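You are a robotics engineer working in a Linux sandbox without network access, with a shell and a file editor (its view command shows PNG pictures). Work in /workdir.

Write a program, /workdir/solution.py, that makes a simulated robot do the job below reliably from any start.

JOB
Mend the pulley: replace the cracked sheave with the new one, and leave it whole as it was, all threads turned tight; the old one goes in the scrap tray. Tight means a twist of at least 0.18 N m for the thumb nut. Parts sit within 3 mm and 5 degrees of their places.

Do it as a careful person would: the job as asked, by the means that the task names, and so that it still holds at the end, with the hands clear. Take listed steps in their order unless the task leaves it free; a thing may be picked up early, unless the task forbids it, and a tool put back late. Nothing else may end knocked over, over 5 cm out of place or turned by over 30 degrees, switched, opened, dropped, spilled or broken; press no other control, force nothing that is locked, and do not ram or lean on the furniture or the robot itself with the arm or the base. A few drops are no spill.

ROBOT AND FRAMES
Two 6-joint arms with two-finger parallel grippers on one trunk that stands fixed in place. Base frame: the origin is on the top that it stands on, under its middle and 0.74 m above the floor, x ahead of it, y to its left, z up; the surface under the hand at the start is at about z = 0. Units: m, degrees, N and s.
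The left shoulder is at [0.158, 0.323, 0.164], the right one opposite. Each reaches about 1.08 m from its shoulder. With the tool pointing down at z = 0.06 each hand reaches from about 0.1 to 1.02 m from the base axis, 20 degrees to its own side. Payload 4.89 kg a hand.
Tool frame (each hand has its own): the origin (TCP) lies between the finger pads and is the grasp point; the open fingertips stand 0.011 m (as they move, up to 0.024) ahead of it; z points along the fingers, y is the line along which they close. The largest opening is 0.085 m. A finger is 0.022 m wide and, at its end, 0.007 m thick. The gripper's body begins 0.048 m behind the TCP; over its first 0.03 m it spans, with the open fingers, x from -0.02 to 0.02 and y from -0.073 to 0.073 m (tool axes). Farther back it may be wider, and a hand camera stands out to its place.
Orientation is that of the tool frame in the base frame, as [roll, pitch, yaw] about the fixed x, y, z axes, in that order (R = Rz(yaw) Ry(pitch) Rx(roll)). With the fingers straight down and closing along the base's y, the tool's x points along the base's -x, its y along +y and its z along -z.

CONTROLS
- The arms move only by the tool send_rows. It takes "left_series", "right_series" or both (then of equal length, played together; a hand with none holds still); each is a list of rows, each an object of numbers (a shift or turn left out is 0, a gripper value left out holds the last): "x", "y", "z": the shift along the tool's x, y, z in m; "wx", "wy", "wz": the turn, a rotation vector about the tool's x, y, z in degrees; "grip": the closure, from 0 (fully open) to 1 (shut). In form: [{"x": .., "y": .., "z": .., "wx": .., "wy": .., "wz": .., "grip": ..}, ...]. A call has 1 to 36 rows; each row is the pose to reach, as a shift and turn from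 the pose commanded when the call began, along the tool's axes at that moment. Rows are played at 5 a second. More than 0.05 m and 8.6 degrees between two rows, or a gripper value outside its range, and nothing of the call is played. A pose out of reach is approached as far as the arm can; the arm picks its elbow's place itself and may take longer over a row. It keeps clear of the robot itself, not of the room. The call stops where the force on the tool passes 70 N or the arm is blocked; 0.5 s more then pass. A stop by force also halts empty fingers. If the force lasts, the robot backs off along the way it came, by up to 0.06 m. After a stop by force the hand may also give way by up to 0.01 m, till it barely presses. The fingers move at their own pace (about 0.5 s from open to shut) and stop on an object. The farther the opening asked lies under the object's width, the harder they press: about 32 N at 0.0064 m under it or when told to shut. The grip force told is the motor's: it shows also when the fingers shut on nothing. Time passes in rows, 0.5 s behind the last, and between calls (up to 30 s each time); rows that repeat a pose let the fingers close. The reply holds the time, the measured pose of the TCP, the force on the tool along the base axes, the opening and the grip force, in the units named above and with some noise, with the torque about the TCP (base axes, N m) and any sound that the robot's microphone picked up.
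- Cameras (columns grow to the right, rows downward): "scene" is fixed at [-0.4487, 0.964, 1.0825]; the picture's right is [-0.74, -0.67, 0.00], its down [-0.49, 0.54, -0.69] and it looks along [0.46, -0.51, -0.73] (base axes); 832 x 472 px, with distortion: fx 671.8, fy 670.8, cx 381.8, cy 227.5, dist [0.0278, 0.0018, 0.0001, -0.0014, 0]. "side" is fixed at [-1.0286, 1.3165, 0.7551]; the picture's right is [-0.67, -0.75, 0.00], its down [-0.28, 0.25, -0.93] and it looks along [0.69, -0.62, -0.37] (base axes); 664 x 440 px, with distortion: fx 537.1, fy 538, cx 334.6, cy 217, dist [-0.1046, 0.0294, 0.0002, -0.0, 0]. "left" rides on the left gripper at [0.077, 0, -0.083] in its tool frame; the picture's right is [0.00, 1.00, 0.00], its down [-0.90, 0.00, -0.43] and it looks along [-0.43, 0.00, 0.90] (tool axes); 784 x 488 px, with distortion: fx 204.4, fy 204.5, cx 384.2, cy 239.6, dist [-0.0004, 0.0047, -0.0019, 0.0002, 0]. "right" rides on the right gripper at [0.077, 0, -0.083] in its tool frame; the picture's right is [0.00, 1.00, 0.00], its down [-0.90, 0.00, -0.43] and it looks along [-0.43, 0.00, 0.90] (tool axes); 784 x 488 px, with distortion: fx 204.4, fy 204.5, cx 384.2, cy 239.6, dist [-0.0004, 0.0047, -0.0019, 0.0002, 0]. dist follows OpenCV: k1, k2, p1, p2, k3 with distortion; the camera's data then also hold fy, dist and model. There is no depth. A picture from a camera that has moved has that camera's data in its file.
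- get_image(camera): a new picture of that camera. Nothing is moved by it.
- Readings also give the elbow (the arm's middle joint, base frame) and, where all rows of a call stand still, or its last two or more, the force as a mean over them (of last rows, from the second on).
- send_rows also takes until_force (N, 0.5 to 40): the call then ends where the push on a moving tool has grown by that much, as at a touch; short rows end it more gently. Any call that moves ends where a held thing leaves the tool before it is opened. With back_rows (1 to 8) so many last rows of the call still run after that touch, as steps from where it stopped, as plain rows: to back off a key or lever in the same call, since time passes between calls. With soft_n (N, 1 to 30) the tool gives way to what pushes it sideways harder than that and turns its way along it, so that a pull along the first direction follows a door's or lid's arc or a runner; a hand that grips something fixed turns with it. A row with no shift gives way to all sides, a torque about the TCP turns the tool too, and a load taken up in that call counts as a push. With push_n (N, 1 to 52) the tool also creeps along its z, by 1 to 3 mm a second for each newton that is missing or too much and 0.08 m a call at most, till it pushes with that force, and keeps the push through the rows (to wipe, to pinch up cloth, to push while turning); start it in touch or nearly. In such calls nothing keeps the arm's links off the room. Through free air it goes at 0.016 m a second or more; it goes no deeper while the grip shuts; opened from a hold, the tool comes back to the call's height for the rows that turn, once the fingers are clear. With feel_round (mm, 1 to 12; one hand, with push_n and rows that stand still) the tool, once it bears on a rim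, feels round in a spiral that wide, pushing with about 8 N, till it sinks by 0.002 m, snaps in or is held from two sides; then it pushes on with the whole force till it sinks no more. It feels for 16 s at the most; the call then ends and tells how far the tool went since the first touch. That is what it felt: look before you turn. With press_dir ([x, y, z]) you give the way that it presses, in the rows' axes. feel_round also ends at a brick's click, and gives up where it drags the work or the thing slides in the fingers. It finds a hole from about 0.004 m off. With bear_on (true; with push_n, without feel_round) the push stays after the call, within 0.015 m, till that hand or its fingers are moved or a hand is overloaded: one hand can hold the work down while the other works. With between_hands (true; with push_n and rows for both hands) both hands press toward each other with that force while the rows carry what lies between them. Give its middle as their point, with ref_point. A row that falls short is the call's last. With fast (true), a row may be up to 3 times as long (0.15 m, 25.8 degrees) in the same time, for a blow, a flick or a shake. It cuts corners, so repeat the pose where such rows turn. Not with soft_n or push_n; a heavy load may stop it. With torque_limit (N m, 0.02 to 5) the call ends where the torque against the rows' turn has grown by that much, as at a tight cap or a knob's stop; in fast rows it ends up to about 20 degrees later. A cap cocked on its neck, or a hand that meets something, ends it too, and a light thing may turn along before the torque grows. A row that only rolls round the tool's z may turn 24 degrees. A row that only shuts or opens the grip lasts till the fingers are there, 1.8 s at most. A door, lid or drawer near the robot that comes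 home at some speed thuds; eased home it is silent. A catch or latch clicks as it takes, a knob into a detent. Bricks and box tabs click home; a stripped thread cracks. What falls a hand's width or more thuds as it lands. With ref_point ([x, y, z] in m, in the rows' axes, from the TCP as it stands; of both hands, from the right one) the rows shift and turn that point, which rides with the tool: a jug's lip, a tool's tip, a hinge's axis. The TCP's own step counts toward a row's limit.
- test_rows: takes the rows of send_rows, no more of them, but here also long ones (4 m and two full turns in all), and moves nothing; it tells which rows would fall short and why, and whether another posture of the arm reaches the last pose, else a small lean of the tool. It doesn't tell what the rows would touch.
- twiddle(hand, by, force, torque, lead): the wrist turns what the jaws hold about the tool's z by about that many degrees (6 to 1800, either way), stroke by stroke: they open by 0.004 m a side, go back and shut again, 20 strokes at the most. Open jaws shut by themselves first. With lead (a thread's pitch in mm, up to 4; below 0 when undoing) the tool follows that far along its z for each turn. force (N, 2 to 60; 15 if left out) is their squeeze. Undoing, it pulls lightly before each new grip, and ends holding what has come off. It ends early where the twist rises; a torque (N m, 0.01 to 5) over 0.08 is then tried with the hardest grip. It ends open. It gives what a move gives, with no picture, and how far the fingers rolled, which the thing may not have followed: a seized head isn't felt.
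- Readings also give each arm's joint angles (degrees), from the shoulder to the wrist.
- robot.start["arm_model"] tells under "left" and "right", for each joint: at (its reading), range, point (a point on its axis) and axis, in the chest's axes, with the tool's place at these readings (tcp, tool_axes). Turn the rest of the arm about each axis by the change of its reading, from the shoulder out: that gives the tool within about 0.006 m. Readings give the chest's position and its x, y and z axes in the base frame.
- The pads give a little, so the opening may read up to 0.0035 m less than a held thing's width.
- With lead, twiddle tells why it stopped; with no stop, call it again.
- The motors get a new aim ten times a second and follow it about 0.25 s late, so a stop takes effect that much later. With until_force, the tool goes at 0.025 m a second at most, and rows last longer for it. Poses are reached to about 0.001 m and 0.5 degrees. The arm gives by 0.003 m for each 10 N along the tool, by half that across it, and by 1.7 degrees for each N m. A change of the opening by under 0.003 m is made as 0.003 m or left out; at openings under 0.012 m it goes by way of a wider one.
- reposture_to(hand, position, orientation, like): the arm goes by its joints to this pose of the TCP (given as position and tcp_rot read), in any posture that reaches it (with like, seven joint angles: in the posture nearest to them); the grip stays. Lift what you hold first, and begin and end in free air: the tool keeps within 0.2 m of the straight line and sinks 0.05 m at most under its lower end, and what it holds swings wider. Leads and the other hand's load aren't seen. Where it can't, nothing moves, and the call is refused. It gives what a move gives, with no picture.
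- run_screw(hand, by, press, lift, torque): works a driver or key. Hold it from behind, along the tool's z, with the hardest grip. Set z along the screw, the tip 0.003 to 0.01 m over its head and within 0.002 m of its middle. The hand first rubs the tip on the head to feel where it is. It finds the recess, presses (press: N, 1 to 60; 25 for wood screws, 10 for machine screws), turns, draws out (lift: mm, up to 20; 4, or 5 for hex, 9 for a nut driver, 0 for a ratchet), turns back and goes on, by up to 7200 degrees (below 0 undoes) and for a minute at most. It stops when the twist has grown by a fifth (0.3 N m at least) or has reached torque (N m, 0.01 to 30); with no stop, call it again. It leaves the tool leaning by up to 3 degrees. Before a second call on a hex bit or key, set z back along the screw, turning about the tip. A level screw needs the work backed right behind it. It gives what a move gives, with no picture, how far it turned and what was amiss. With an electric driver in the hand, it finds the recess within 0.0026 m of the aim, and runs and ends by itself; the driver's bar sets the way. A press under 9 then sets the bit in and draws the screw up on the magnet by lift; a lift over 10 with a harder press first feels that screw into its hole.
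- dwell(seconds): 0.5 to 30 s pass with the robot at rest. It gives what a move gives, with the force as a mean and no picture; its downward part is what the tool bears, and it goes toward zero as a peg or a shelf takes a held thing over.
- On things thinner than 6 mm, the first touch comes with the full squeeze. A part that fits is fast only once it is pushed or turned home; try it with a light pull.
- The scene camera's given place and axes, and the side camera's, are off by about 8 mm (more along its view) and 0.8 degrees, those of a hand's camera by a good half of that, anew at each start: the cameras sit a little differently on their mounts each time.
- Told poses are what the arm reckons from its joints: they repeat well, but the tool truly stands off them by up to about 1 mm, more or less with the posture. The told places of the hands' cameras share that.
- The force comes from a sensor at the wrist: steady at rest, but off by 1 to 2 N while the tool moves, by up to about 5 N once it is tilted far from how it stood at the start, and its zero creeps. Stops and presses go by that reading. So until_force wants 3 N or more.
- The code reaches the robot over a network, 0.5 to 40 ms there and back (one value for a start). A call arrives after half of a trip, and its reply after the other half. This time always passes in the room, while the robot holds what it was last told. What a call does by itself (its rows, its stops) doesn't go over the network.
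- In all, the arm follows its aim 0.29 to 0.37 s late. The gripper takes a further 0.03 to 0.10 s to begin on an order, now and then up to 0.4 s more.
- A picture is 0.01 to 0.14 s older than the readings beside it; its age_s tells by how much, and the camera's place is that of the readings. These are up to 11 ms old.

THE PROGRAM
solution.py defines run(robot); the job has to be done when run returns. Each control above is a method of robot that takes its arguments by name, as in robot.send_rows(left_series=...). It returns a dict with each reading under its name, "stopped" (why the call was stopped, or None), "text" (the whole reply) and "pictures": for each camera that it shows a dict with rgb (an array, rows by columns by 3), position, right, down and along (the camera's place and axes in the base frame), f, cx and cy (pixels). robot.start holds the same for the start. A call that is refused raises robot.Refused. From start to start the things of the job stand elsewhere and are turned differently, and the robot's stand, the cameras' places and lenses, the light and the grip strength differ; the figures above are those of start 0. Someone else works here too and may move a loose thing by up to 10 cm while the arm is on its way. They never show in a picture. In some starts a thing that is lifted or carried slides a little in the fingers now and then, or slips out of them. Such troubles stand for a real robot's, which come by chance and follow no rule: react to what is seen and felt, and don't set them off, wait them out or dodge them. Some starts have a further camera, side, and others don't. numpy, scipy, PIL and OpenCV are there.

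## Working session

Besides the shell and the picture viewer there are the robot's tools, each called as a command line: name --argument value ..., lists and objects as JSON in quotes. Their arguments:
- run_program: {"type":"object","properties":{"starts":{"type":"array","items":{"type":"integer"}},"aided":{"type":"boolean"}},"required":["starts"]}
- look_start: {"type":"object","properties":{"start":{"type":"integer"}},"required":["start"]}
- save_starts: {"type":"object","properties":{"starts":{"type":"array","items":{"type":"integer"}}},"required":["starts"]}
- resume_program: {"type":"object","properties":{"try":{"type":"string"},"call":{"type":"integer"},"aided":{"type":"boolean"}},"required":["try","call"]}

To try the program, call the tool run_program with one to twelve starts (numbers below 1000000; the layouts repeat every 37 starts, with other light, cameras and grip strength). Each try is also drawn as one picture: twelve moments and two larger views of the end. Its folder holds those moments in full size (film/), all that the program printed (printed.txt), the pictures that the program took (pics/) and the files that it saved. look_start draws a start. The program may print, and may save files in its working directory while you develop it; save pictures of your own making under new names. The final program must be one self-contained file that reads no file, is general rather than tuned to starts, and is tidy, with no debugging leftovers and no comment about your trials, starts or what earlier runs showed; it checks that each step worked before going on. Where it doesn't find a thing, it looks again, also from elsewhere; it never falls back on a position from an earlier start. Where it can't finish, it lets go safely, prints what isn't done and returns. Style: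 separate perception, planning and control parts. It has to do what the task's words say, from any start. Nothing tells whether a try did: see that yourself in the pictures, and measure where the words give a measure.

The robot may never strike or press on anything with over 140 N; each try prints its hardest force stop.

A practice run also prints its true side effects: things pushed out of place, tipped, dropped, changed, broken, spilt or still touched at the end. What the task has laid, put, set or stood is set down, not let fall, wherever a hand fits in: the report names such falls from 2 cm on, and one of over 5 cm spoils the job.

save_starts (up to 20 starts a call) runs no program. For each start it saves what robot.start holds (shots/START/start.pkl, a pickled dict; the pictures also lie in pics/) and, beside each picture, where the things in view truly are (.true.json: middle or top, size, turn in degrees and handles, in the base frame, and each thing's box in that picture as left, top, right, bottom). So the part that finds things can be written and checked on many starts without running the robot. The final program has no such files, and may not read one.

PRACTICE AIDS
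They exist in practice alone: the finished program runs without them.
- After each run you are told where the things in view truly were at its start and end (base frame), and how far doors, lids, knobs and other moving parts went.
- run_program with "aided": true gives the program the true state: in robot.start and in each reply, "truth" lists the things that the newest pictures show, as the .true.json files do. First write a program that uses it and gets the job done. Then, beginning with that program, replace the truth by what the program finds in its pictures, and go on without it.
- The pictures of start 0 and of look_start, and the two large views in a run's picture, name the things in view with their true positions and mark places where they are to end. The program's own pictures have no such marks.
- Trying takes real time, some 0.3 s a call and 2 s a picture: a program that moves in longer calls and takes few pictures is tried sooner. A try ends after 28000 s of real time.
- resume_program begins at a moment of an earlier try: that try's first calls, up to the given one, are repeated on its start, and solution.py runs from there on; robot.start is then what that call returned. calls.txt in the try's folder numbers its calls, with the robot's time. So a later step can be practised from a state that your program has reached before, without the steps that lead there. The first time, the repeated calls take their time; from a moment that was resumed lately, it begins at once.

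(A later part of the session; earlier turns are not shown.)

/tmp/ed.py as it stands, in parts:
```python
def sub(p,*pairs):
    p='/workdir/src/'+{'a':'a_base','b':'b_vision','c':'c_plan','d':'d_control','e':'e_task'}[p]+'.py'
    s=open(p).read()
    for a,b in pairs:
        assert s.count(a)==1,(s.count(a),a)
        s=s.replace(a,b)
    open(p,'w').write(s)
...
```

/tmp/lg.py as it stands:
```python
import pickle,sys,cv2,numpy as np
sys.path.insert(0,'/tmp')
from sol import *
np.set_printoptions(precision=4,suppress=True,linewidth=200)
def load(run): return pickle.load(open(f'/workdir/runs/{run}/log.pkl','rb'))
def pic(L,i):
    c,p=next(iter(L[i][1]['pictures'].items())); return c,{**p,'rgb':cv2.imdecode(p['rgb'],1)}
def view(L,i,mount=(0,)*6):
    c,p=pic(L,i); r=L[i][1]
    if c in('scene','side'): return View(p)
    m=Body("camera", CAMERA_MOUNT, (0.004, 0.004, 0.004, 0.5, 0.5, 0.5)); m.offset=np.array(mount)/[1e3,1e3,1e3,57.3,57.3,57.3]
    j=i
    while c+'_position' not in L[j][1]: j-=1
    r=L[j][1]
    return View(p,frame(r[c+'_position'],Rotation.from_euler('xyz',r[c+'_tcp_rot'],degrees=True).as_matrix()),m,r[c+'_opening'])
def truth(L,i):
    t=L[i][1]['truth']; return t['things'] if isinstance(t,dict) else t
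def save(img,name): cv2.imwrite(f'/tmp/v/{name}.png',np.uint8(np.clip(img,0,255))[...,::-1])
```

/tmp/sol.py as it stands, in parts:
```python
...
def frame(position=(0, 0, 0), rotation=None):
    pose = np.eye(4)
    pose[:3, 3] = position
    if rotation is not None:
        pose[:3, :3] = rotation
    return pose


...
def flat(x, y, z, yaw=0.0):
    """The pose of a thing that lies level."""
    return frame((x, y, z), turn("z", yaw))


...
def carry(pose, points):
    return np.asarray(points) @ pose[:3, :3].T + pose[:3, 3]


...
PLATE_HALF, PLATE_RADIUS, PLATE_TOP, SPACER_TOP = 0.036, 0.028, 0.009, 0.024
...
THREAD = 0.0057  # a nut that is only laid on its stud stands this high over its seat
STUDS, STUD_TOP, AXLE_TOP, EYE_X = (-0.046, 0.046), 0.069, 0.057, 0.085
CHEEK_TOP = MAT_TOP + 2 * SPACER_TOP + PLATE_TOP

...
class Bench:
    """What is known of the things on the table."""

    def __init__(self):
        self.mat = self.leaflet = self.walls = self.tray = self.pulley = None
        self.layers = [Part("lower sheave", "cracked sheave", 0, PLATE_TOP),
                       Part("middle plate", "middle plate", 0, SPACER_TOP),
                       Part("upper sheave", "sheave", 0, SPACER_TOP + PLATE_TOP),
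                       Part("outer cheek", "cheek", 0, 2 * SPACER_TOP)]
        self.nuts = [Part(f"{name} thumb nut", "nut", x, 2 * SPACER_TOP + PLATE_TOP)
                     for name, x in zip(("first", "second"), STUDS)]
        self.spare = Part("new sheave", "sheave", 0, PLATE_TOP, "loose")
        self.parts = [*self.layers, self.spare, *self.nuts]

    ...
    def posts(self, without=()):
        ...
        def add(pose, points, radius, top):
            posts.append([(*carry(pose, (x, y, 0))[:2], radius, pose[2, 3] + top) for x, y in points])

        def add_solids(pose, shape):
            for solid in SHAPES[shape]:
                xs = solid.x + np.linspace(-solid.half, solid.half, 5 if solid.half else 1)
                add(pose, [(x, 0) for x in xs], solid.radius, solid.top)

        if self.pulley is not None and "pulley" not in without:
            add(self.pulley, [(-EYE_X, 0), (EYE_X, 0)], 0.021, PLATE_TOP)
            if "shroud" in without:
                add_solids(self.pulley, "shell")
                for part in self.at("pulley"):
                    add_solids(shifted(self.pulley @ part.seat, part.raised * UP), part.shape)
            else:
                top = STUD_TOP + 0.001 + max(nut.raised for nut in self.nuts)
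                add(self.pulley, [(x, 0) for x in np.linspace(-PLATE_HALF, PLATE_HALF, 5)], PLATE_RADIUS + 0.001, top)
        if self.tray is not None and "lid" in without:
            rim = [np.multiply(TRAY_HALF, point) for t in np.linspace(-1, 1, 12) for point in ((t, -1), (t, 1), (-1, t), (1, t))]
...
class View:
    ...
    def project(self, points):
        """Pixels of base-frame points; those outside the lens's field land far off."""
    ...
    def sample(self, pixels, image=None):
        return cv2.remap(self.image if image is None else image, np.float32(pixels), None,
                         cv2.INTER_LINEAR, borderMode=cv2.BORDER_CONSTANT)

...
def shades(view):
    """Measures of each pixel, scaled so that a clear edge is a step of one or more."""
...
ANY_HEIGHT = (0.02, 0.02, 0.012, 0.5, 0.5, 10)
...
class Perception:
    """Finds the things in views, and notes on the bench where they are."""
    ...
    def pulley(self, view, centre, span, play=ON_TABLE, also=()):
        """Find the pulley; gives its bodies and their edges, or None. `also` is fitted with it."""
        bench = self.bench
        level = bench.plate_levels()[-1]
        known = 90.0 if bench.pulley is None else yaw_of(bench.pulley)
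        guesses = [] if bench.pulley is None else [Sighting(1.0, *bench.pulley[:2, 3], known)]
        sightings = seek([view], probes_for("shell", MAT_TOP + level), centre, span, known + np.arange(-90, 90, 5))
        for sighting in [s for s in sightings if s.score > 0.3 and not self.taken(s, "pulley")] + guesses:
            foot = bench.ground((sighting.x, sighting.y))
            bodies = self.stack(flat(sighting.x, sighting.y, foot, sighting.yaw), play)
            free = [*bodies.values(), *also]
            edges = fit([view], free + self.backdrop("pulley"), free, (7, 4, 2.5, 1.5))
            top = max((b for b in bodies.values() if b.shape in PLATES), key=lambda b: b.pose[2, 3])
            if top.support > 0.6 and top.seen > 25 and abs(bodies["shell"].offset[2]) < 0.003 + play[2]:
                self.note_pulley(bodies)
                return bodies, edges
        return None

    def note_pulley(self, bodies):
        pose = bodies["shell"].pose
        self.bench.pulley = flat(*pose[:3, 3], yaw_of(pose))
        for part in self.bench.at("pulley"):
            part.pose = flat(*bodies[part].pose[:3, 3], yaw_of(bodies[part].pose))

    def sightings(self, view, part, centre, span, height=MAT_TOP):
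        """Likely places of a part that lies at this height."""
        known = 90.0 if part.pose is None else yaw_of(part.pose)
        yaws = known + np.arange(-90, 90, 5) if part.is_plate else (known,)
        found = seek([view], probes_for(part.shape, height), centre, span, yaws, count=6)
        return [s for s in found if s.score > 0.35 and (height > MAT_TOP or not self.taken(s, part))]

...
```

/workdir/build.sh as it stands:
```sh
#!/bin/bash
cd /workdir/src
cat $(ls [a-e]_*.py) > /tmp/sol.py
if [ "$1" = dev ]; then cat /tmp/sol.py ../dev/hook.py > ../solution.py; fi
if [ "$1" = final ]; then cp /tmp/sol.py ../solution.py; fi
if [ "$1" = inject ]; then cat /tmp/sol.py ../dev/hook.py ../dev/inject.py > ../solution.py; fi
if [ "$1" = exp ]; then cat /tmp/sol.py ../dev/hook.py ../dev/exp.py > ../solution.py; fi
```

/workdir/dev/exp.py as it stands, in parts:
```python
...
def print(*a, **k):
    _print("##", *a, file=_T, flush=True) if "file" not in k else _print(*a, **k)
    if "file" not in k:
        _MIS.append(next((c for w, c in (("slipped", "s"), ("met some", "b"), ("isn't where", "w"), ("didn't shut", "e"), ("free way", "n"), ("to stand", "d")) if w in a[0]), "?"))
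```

View /tmp/v/eye.png

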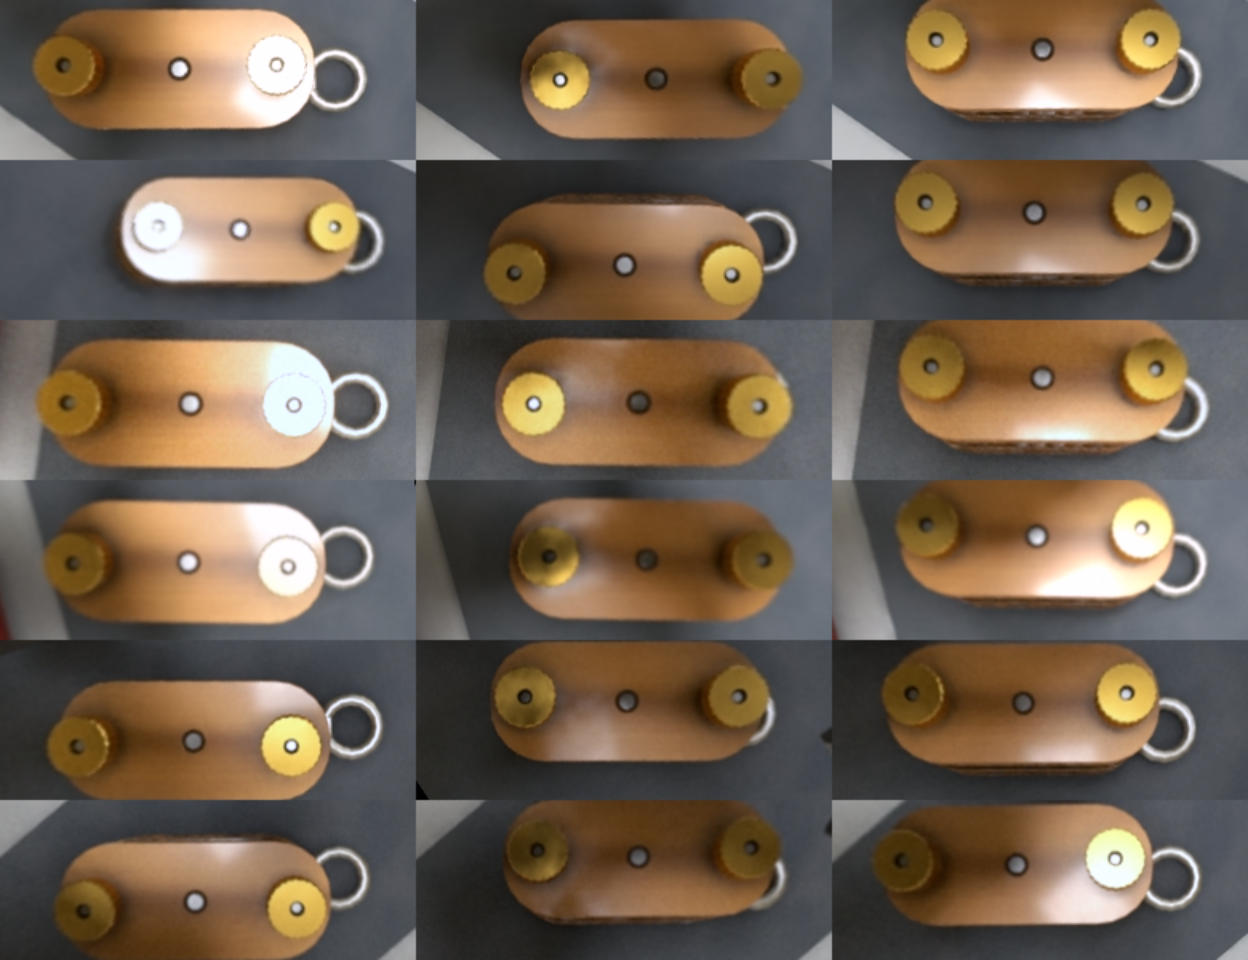

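```bash
cd /tmp; cat ed.py; cat > e35.py <<'E'
from ed import *
sub('a',("STUDS, STUD_TOP, AXLE_TOP, EYE_X = (-0.046, 0.046), 0.069, 0.057, 0.085\n",
 "STUDS, STUD_TOP, AXLE_TOP = (-0.046, 0.046), 0.069, 0.057\nEYE_X, EYE_RADIUS = 0.0835, 0.0165\n"),
 ('''    """What is known of the things on the table."""
''','''    """What is known of the things on the table. `eye_side` sums up at which end the pulley's eye was seen."""
'''),
 ('''        self.mat = self.leaflet = self.walls = self.tray = self.pulley = None
''','''        self.mat = self.leaflet = self.walls = self.tray = self.pulley = None
        self.eye_side = 0.0
'''),
 ('''            add(self.pulley, [(-EYE_X, 0), (EYE_X, 0)], 0.021, PLATE_TOP)
''','''            add(self.pulley, [(end * EYE_X, 0) for end in (-1, 1) if end * self.eye_side > -1.5], EYE_RADIUS + 0.003, PLATE_TOP - 0.001)
'''))
sub('b',('''                self.note_pulley(bodies)
''','''                self.note_pulley(bodies)
                self.note_eye(view)
'''),
('''    def sightings(self, view''','''    def note_eye(self, view):
        """Look for the pulley's eye, a light ring, at both its ends."""
        light, angles = shades(view)["light"], np.radians(np.linspace(-80, 80, 15))
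        arcs = np.array([(EYE_X + radius * np.cos(angles), radius * np.sin(angles), 0 * angles + PLATE_TOP / 2)
                         for radius in (EYE_RADIUS, 0.6 * EYE_RADIUS, 1.4 * EYE_RADIUS)]).swapaxes(1, 2)
        for end in (-1, 1):
            ring, *beside = view.sample(view.project(carry(self.bench.pulley, arcs * (end, 1, 1))), light)
            self.bench.eye_side += end * np.clip(np.median(ring - np.max(beside, 0)), 0, 1)

    def sightings(self, view'''))
E
python3 e35.py; cd /workdir; ./build.sh; cat > /tmp/eye1.py <<'E'
from lg import *
import glob,os
for run in sorted(os.path.basename(p) for p in glob.glob('/workdir/runs/03[23]_*')):
    L=load(run)
    idx=[i for i,(n,r) in enumerate(L) if n=='get_image' and 'right' in r['pictures']]
    out=[]
    for i in idx[:40]:
        v=view(L,i)
        t=[t for t in truth(L,i) if t['name']=='pulley shell']
        if not t: continue
        t=t[0]
        b=Bench(); b.pulley=flat(t['centre'][0],t['centre'][1],0.003,t['yaw']+180)@frame((-0.0205,0,0))
        P=Perception(b)
        if P.pulley(v,b.pulley[:2,3],0.03,ANY_HEIGHT): out.append(b.eye_side)
    out=np.array(out)
    print(run,np.round(out[:7],1),'min %.2f'%out.min(),'mean %.2f'%out.mean(),len(out))
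E
cd /tmp; time python3 eye1.py
```

```text
def sub(p,*pairs):
    p='/workdir/src/'+{'a':'a_base','b':'b_vision','c':'c_plan','d':'d_control','e':'e_task'}[p]+'.py'
    s=open(p).read()
    for a,b in pairs:
        assert s.count(a)==1,(s.count(a),a)
        s=s.replace(a,b)
    open(p,'w').write(s)
def between(p,start,end,new):
    p='/workdir/src/'+{'a':'a_base','b':'b_vision','c':'c_plan','d':'d_control','e':'e_task'}[p]+'.py'
    s=open(p).read(); assert s.count(start)==1,(s.count(start),start)
    i=s.index(start); j=len(s) if end is None else s.index(end,i+1)
    open(p,'w').write(s[:i]+new+s[j:])
032_start0 [1. 1. 1. 0. 1. 1. 0.] min 0.00 mean 0.54 18
032_start1 [1. 1. 1. 1. 1. 1. 1.] min 0.00 mean 0.62 12
032_start12 [1. 1. 1. 0. 1. 1. 1.] min 0.00 mean 0.68 26
032_start19 [1.  1.  1.  0.9 0.  1.  0. ] min 0.00 mean 0.55 9
032_start23 [1. 1. 1. 0. 1. 1. 1.] min 0.00 mean 0.70 38
032_start26 [1.  1.  0.8 1.  1.  1.  0. ] min 0.00 mean 0.60 13
032_start30 [1.  0.9 1.  0.  1.  1.  0. ] min 0.00 mean 0.65 14
032_start33 [1. 1. 1. 0. 1. 1. 0.] min 0.00 mean 0.56 9
032_start37 [1. 1. 1. 0. 1. 1. 0.] min 0.00 mean 0.60 10
032_start7 [1. 1. 1. 1. 1. 1. 1.] min 0.00 mean 0.57 14
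033_start1 [1.  0.9 1.  1.  1.  1.  0.8] min 0.00 mean 0.71 35
033_start12 [1. 1. 1. 0. 1. 1. 1.] min 0.00 mean 0.49 23
033_start14 [1. 1. 1. 0. 1. 1. 0.] min 0.00 mean 0.71 38
033_start20 [1. 1. 1. 1. 1. 1. 0.] min 0.00 mean 0.60 36
033_start23 [1. 1. 1. 0. 1. 1. 0.] min 0.00 mean 0.77 35
033_start26 [1. 1. 1. 1. 1. 1. 1.] min 0.00 mean 0.72 33
033_start3 [1. 1. 0. 1. 1. 1. 0.] min 0.00 mean 0.60 34
033_start31 [1.  1.  1.  0.1 1.  1.  0. ] min 0.00 mean 0.54 15
033_start37 [1. 1. 1. 0. 1. 1. 0.] min 0.00 mean 0.66 21
033_start7 [1. 1. 1. 1. 1. 1. 0.] min 0.00 mean 0.57 37
real	3m9.378s
user	3m9.105s
sys	0m0.366s
```

```bash
cd /workdir; cat runs/033_start14/printed.txt | cut -c1-200; grep -n "ANYHOW\|##" runs/033_start14/trace.txt | tail -32 | cut -c1-190
```

```text
73 23 T3/0  ok 
105 22 T19/22  ok 
136 17 T39/46  ok 
195 31 T21/28  ok 
235 27 S89/0 T1/0  ok 
271 65 S179/27 eewe FAIL the second thumb nut is out of reach TILT 27
270:    ANYHOW second thumb nut False False [0.273 0.053 0.006] tilt 0 | true [([0.276, 0.05, 0.069], 28), ([0.184, 0.022, 0.01], 0)]
275:    ANYHOW second thumb nut False False [0.273 0.053 0.006] tilt 0 | true [([0.276, 0.05, 0.069], 28), ([0.184, 0.022, 0.01], 0)]
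280:    ANYHOW second thumb nut True True [0.278 0.05  0.066] tilt 22 | true [([0.276, 0.05, 0.069], 28)]
285:    ANYHOW second thumb nut False True [0.278 0.05  0.066] tilt 22 | true [([0.276, 0.05, 0.069], 28), ([0.184, 0.022, 0.01], 0)]
293:    ANYHOW second thumb nut False False [0.278 0.05  0.066] tilt 22 | true [([0.276, 0.05, 0.069], 28), ([0.184, 0.022, 0.01], 0)]
298:    ANYHOW second thumb nut False False [0.278 0.05  0.066] tilt 22 | true [([0.276, 0.05, 0.069], 28), ([0.184, 0.022, 0.01], 0)]
303:    ANYHOW second thumb nut True True [0.278 0.05  0.064] tilt 22 | true [([0.276, 0.05, 0.069], 28)]
308:    ANYHOW second thumb nut False True [0.278 0.05  0.064] tilt 22 | true [([0.276, 0.05, 0.069], 28), ([0.184, 0.022, 0.01], 0)]
333:## Mishap: the second thumb nut slipped from the fingers.
341:    ANYHOW second thumb nut True True [0.282 0.048 0.07 ] tilt 3 | true [([0.283, 0.047, 0.067], 0)]
346:    ANYHOW second thumb nut True True [0.294 0.016 0.016] tilt 90 | true [([0.283, 0.047, 0.067], 0)]
357:    ANYHOW second thumb nut True True [0.284 0.046 0.067] tilt 1 | true [([0.283, 0.047, 0.067], 0)]
362:    ANYHOW second thumb nut True True [0.281 0.046 0.069] tilt 2 | true [([0.283, 0.047, 0.067], 0)]
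387:## Mishap: the second thumb nut slipped from the fingers.
395:    ANYHOW second thumb nut True True [0.278 0.09  0.013] tilt 33 | true [([0.278, 0.089, 0.012], 33)]
401:    ANYHOW second thumb nut True True [0.28  0.09  0.009] tilt 180 | true [([0.278, 0.089, 0.012], 33)]
406:    ANYHOW second thumb nut True True [0.281 0.09  0.009] tilt 180 | true [([0.278, 0.089, 0.012], 33)]
410:## Mishap: the fingers didn't shut on the second thumb nut.
422:    ANYHOW second thumb nut True True [0.281 0.089 0.01 ] tilt 23 | true [([0.28, 0.089, 0.012], 30)]
427:    ANYHOW second thumb nut True True [0.281 0.09  0.008] tilt 26 | true [([0.28, 0.089, 0.012], 30)]
432:    ANYHOW second thumb nut True True [0.28  0.088 0.01 ] tilt 27 | true [([0.28, 0.089, 0.012], 30)]
436:## Mishap: the fingers didn't shut on the second thumb nut.
449:    ANYHOW second thumb nut True True [0.286 0.084 0.016] tilt 90 | true [([0.284, 0.081, 0.012], 26)]
454:    ANYHOW second thumb nut False True [0.286 0.084 0.016] tilt 90 | true [([0.284, 0.081, 0.012], 26), ([0.184, 0.022, 0.01], 0)]
462:    ANYHOW second thumb nut True True [0.284 0.082 0.011] tilt 24 | true [([0.284, 0.081, 0.012], 26)]
467:    ANYHOW second thumb nut True True [0.285 0.082 0.01 ] tilt 180 | true [([0.284, 0.081, 0.012], 26)]
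472:    ANYHOW second thumb nut True True [0.284 0.081 0.01 ] tilt 25 | true [([0.284, 0.081, 0.012], 26)]
477:    ANYHOW second thumb nut True True [0.284 0.081 0.01 ] tilt 23 | true [([0.284, 0.081, 0.012], 26)]
478:## Mishap: the second thumb nut isn't where it was seen.
483:    ANYHOW second thumb nut True True [0.284 0.081 0.012] tilt 25 | true [([0.284, 0.081, 0.012], 26)]
487:## Mishap: the fingers didn't shut on the second thumb nut.
500:    ANYHOW second thumb nut True True [0.288 0.072 0.01 ] tilt 180 | true [([0.286, 0.072, 0.012], 27)]
```

```bash
cd /workdir; sed -n 290,560p src/c_plan.py
```

```text
        for share, margin in ((0, near), (1, ROOM), (0.33, near), (0.67, near)):
            if len(good):
                lifted = stances[good] + (0, 0, share * rise, 0, 0, 0)
                good = good[self.clearance(arm, lifted, gripper, without, beside) > margin]
        return np.isin(np.arange(len(stances)), good)

    def easiest(self, arm, poses, gripper, rise, without, costs=0.0, beside=None, near=NEAR):
        """The index of the workable tool pose that is soonest reached, or None."""
        order = np.argsort(costs + arm.efforts(arm.stances(poses)))
        for batch in np.array_split(order, len(order) // 48 + 1):
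            good = batch[self.workable(arm, np.asarray(poses)[batch], gripper, rise, without, beside, near)]
            if len(good):
                return good[0]
        return None

    # ---- Ways ------------------------------------------------------------------------

    def stopovers(self, arm, start, goal):
        """Stances by way of which a detour may lead."""
        stances = []
        for end, far in ((start, goal), (goal, start)):
            for z in (far[2], end[2] + 0.03, end[2] + 0.07, end[2] + 0.14, CRUISE):
                if z > end[2]:
                    stances += [(*end[:2], z, *end[3:]), (*end[:2], z, 0, 0, end[5]), (*end[:2], z, 0, 0, far[5])]
            for share in (0.33, 0.67):
                between = end + share * (far - end)
                stances += [(*between[:2], z, *between[3:]) for z in (end[2], end[2] + 0.03)]
        headings = arm.side * arm.solve([start, goal]).joints[:, 0]
        for _ in range(100):
            heading = self.random.uniform(headings.min() - 30, headings.max() + 30)
            place = arm.shoulder + turn("z", heading) @ (self.random.uniform(0.2, 0.55), arm.side * arm.OFFSET, 0)
            stances.append((*place[:2], self.random.uniform(0.06, 0.42), 0, 0, self.random.choice([start[5], goal[5]])))
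        return np.array(stances)

    def route(self, arm, goal, gripper):
        """Stances that lead to the goal in clear straight legs."""
        nodes = np.vstack([arm.stance, goal, self.stopovers(arm, arm.stance, goal)])
        room = np.minimum(self.clearance(arm, nodes, gripper), ROOM)
        nodes, room = (a[(room >= ROOM) | (np.arange(len(a)) < 2)] for a in (nodes, room))

        def clear(a, b):
            """From or to a tight place a leg may be as tight, but no tighter."""
            least = max(min(room[a], room[b], ROOM) - 0.0015, -0.05)
            return (self.clearance(arm, np.linspace(nodes[a], nodes[b], 7)[1:-1], gripper).min() > least
                    and self.clearance(arm, arm.steps(nodes[a], nodes[b], 0.012, 5), gripper).min() > least)

        came, queue = {}, [(0.0, 0.0, 0, -1)]
        while queue and room[1] > 0:
            _, cost, node, before = heapq.heappop(queue)
            if node in came or before >= 0 and not clear(before, node):
                continue
            came[node] = before
            if node == 1:
                way = [1]
                while came[way[0]]:
                    way.insert(0, came[way[0]])
                return nodes[way]
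            for after in set(range(len(nodes))) - set(came):
                further = cost + effort(nodes[node], nodes[after]) + 0.02
                heapq.heappush(queue, (further + effort(nodes[after], goal), further, after, node))
        return None

    def way_out(self, arm):
        """From a tight place a stance nearby, and no lower, toward which the room only grows; or None."""
        changes = self.random.uniform((-0.02, -0.02, 0, -0.12, -0.12, -10), (0.02, 0.02, 0.02, 0.12, 0.12, 10), (200, 6))
        gaps = np.array([self.clearance(arm, arm.stance + share * changes, arm.gripper()) for share in np.linspace(0, 1, 5)])
        growth = np.diff(gaps, axis=0).min(0)
        return arm.stance + changes[np.argmax(growth)] if gaps[0, 0] < ROOM and growth.max() > 0 else None

    # ---- Looking ---------------------------------------------------------------------

    def viewpoints(self, arm, target, distance, tilts, without=()):
        """Stances from which the hand's camera sees the target from about that far."""
        ray = turn("y", -17) @ UP
        eye = CAMERA_MOUNT[:3, 3]
        sight = beads(eye + 0.03 * ray, eye + (distance - 0.045) * ray, 0.006, 9)
        axes = [pointing_down(yaw, tilt) for tilt in tilts for yaw in range(0, 360, 15)]
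        stances = arm.stances([frame(target - spin @ (eye + distance * ray), spin) for spin in axes])
        gripper = arm.gripper(None if arm.load else 0.085)
        return stances[(self.clearance(arm, stances, gripper) > ROOM)
                       & (self.clearance(arm, stances, np.vstack([gripper, sight]), without) > 0)]

    def viewpoint(self, arm, target, distance, without=()):
        for stretch, tilts in ((1, (0,)), (1, (-15, 15, -30, 30)), (1.35, (0, -15, 15, -30, 30)), (1.8, (0, -20, 20, 35))):
            stances = self.viewpoints(arm, target, stretch * distance, tilts, without)
            if len(stances):
                return stances[np.argmin(arm.efforts(stances))]
        return None

    def ring_of_views(self, arm, target, without):
        """Up to four viewpoints, rolled as far from each other as may be."""
        ring = np.zeros((0, 6))
        for distance, tilts in ((0.17, (0,)), (0.22, (0,)), (0.22, (0, -15, 15, -30, 30)), (0.3, (0, -20, 20, -35, 35))):
            stances = self.viewpoints(arm, target, distance, tilts, without)
            if len(stances) >= 4:
                rolls = np.linspace(max(stances[:, 5].min(), -135), min(stances[:, 5].max(), 135), 4)
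                leans = np.linalg.norm(stances[:, 3:5], axis=1)
                ring = stances[[np.argmin(np.abs(stances[:, 5] - roll) + 50 * leans) for roll in rolls]]
                if np.ptp(rolls) > 150:
                    break
        return ring if not len(ring) or abs(ring[0, 5] - arm.stance[5]) < abs(ring[-1, 5] - arm.stance[5]) else ring[::-1]

    # ---- Taking and putting ----------------------------------------------------------

    def rise_for(self, part, pose, in_pulley):
        """How far over its place a part is clear of what lies round it."""
        clear = OVER_PINS - part.heights(pose)[0]
        return clear if in_pulley else max(clear, 0.045) if self.bench.by_pulley(part, pose) else 0.045

    def seat_yaws(self, part):
        """The turns of the tool about a part in the pulley at which the fingers miss the studs."""
        offsets = (0,) if part.is_plate else range(0, 180, 15) if part.shape == "nut" else (0, -12, 12, -24, 24)
        return np.array([offset + half for offset in offsets for half in (0, 180)], float)

    def grips(self, part, pose, in_pulley, plain):
        """The grips to choose from, each with its cost. Plain ones are upright and in the middle."""
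        if in_pulley:
            yaws = self.seat_yaws(part) - yaw_of(inverse(self.bench.pulley) @ pose)
            return [(grip_on(part, yaw), 0.003 * abs(wrap(yaw, 180))) for yaw in yaws]
        if part.is_plate and tilt_of(pose) > 120:
            # To be stood on an end, it has to be held by the other.
            return [(grip, cost) for grip, cost in any_grips(part, pose, self.bench.ground(pose[:2, 3]))
                    if (attitude(part, grip) @ inverse(grip))[2, 3] > 0.075]
        leans = (0,) if plain else LEANS[:-1] if tilt_of(pose) < 1 else ()
        square = [(grip_on(part, yaw, lean), 0.02 * abs(lean) - 0.2)
                  for yaw in range(0, 360, 180 if part.is_plate else 10) for lean in leans]
        return square if plain else [*square, *any_grips(part, pose, self.bench.ground(pose[:2, 3]))]

    def grip(self, arm, part, pose, in_pulley, plain=False, beside=None):
        """The easiest grip on a part that lies at this pose, or None."""
        bench, gripper = self.bench, gripper_balls(wide_for(part))
        choice = self.grips(part, pose, in_pulley, plain)
        if plain and part.is_plate and not in_pulley:
            seat = bench.pulley @ part.seat
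            fitting = self.workable(arm, [seat @ inverse(grip) for grip, _ in choice], gripper,
                                    self.rise_for(part, seat, True), ["pulley"], beside)
            choice = list(itertools.compress(choice, fitting)) or choice
        for bump in part.bumps:
            choice = [(grip, cost) for grip, cost in choice if not same_fingers(pose @ inverse(grip), bump, part.width)]
        if not choice:
            return None
        grips, costs = map(np.array, zip(*choice))
        tools, rise = np.array([pose @ inverse(g) for g in grips]), self.rise_for(part, pose, in_pulley)
        covers = {"shroud": bench.by_pulley(part, pose), "lid": bench.in_tray(pose[:2, 3])}
        without = ["pulley"] if in_pulley else [part, *filter(covers.get, covers)]
        sights = beads(tools[:, :3] @ CAMERA_MOUNT[:, 3] + rise * UP, carry(pose, part.height * UP), NUT_RADIUS, 12)
        costs += 0.3 * (gap_to_posts(sights, np.vstack([self.fixed_posts, bench.posts(without)])) < 0)
        for near in (NEAR,) if plain or in_pulley else (NEAR, -0.002):
            best = self.easiest(arm, tools, gripper, rise, without, costs, beside, near)
            if best is not None:
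                return grips[best]
        return None

    def shove(self, arm, part):
        """How shut fingers can push a part out of a tight place: their first pose and its shift; or None.

        A short push that frees it is best, else a long one, if need be with other parts swept along.
        """
        bench, middle, beside = self.bench, part.middle(part.pose), self.at_rest(arm.other)
        lying = flat(*middle[:2], bench.ground(middle), yaw_of(part.pose))
        discs = np.column_stack([carry(lying, part.discs()[:, :3]), part.discs()[:, 3]])
        rear = frame((-part.width / 2 - PLATE_HALF * part.is_plate, 0, 0))
        heights = np.linspace(middle[2] - lying[2, 3] - 0.003, 0.002, 3)
        kinds = [*itertools.product([True], [[part]], SHOVES), *itertools.product([False], ([part], bench.parts), SHOVES[:0:-1])]
        for (freeing, swept, length), yaw in itertools.product(kinds, range(0, 360, 180 if part.is_plate else 20)):
            heading = lying @ flat(0, 0, 0, yaw)
            shift, posts = length * heading[:3, 0], np.vstack([self.fixed_posts, bench.posts([*swept, "shroud"])])
            way = discs + np.linspace(0, np.append(shift, 0), 8)[:, None]
            gaps = np.minimum(gap_to_posts(way, posts), self.gap_to_leaflet(way))
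            if gaps.min() < min(gaps[0], 0.002) - 0.006:
                continue
            if freeing and (gaps[-1] < 0.003 or self.grip(arm, part, shifted(lying, shift), False, False, beside) is None):
                continue
            if plan := self.push(arm, part, heading @ rear, heights, length, swept):
                return plan
        return None

    def topple(self, arm, part):
        """Like `shove`, for a plate that stands on its edge: it is to fall flat where there is most room.

        That is the right way up, unless it leans on its spacers already.
        """
        middle, face = part.middle(part.pose), part.pose[:3, 2]
        if not part.is_plate or not -0.9 < face[2] < 0.3:
            return None
        posts, half_over = np.vstack([self.fixed_posts, self.bench.posts([part, "shroud"])]), bool(face[2] < -0.3)

        def room(heading):
            landing = carry(heading @ flat(0.01 if half_over else 0.033, 0, 0, 90), part.discs()[:, :3])
            return gap_to_posts(np.column_stack([landing, part.discs()[:, 3]]), posts)

        forward = flat(*middle[:2], self.bench.ground(middle), np.degrees(np.arctan2(face[1], face[0])))
        backward = forward @ flat(0, 0, 0, 180)
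        heading = max([backward, forward] if part.shape == "cheek" else [forward if half_over else backward], key=room)
        if room(heading) < -0.025:
            return None
        height, length = (0.03, 0.035) if half_over else (0.045, 0.025)
        return self.push(arm, part, heading @ frame((-part.height / 2, 0, 0)), [height], length, [part])

    def push(self, arm, part, rear, heights, length, swept):
        """A free pose of shut fingers behind a part's rear, and their shift that pushes it so far along x."""
        gripper, beside = gripper_balls(0.0), self.at_rest(arm.other)
        for behind in (0.015, 0.035):
            starts, shift = [], (length + behind - 0.008) * rear[:3, 0]
            for aside, height, lean, yaw in itertools.product(ASIDES, heights, LEANS[:7], range(0, 360, 90)):
                axes = pointing_down(yaw, lean)
                tips = (-behind, aside, height + 0.011 * abs(axes[2, 0]))
                starts.append(rear @ frame(tips - finger_tip(0.0) * axes[:, 2], axes))
            gaps = self.clearance(arm, arm.stances(starts), gripper, ["shroud"], beside)
            free = [starts[index] for index in np.argsort(-np.minimum(gaps, NEAR), kind="stable")[:np.sum(gaps > 0)]]
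            free = [start for start in free if not any(same_fingers(start, bump, 0.0) for bump in part.bumps)]
            for step in np.linspace(shift, 0, 8):
                way = [shifted(start, step) for start in free]
                if way:
                    free = list(itertools.compress(free, self.workable(
                        arm, way, gripper, OVER_PINS, [*swept, "shroud"], beside, 0.0)))
            if free:
                return free[0], shift
        return None

    def turned_for(self, arm, pose, yaws, rise, without, opening, costs=0.0):
        """The pose for the held part, turned so that the tool has the easiest of these yaws."""
        held = yaw_of(arm.grip)
        poses = [pose @ flat(0, 0, 0, yaw + 180 - held) for yaw in yaws]
        best = self.easiest(arm, [p @ inverse(arm.grip) for p in poses], arm.gripper(opening), rise, without, costs)
        return None if best is None else poses[best]

    def parking(self, arm):
        """A free place near the pulley for the held part, where the right hand can take it again."""
        bench, part = self.bench, arm.load
        spots = np.array(list(itertools.product(np.arange(0, 0.6, 0.012), np.arange(-0.42, 0.42, 0.012), [0.0])))
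        posts = np.vstack([self.fixed_posts + (0, 0, 0.015, 0), bench.posts()])
        now = yaw_of(arm.pose(arm.stance) @ arm.grip)
        yaws = [now, 90 + 180 * round((now - 90) / 180), 180 * round(now / 180)] if part.is_plate else [now]
        places = []
        for yaw in yaws:
            discs = np.pad(spots, ((0, 0), (0, 1)))[:, None] + np.column_stack(
                [part.discs()[:, :3] @ turn("z", yaw).T, part.discs()[:, 3]])
            margins = bench.mat_margin(discs[..., :3])
            on_mat, off_mat = margins.min(1) > part.width / 2 + 0.006, margins.max(1) < -part.width / 2 - 0.012
            free = (on_mat | off_mat) & (gap_to_posts(discs, posts) > 0.032) & (self.gap_to_leaflet(discs) > 0.015)
            costs = np.hypot(*(spots[:, :2] - bench.pulley[:2, 3]).T) + 0.03 * off_mat + 0.0003 * abs(yaw - now)
            costs += 0.2 * sum(np.hypot(*(spots[:, :2] - end[:2]).T) < 0.07 for end in arm.dead_ends)
            places += [(cost, x, y, MAT_TOP * on, yaw) for cost, (x, y, _), on in zip(costs[free], spots[free], on_mat[free])]
        standing = attitude(part, arm.grip)
        for _, *place in sorted(places):
            poses = [flat(*place) @ flat(0, 0, 0, yaw) @ standing for yaw in range(0, 360, 360 if part.is_plate else 30)]
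            best = self.easiest(arm, [p @ inverse(arm.grip) for p in poses], arm.gripper(wide_for(part)), 0.045, ())
            if best is not None and self.can_go_on(part, part.settled(poses[best], place[2])):
                return poses[best]
        return None

    def can_go_on(self, part, pose):
        """Whether the right hand can take a parked part plainly or, if it is upset, turn it further upright."""
        if part.is_plate and tilt_of(pose) > 45:
            return True
        grip = self.grip(self.right, part, pose, False, tilt_of(pose) < 45, self.at_rest(self.left))
        return grip is not None and tilt_of(attitude(part, grip)) < max(tilt_of(pose) - 45, 1)

    def tray_place(self, arm, opening):
        """Where the held sheave can be set in the tray, if need be leaning a little from the arm."""
        tray, poses, costs = at_height(self.bench.tray, TRAY_FLOOR), [], []
        outward = np.cross(UP, tray[:3, 3] - arm.shoulder)
        for x, y, yaw, lean in itertools.product((0, -0.015, 0.015), (0, -0.015, 0.015), range(0, 360, 30), (0, 7, 14, 20)):
            level = tray @ flat(x, y, SHEAVE_RADIUS * np.sin(np.radians(lean)), yaw + 180 - yaw_of(arm.grip))
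            poses.append(frame(level[:3, 3], about(outward, lean) @ level[:3, :3]))
            costs.append(10 * np.hypot(x, y) + 0.05 * lean)
        best = self.easiest(arm, [p @ inverse(arm.grip) for p in poses], arm.gripper(opening), 0.045, ["lid"], np.array(costs))
        return None if best is None else poses[best]

    def side_view(self, arm, over):
```

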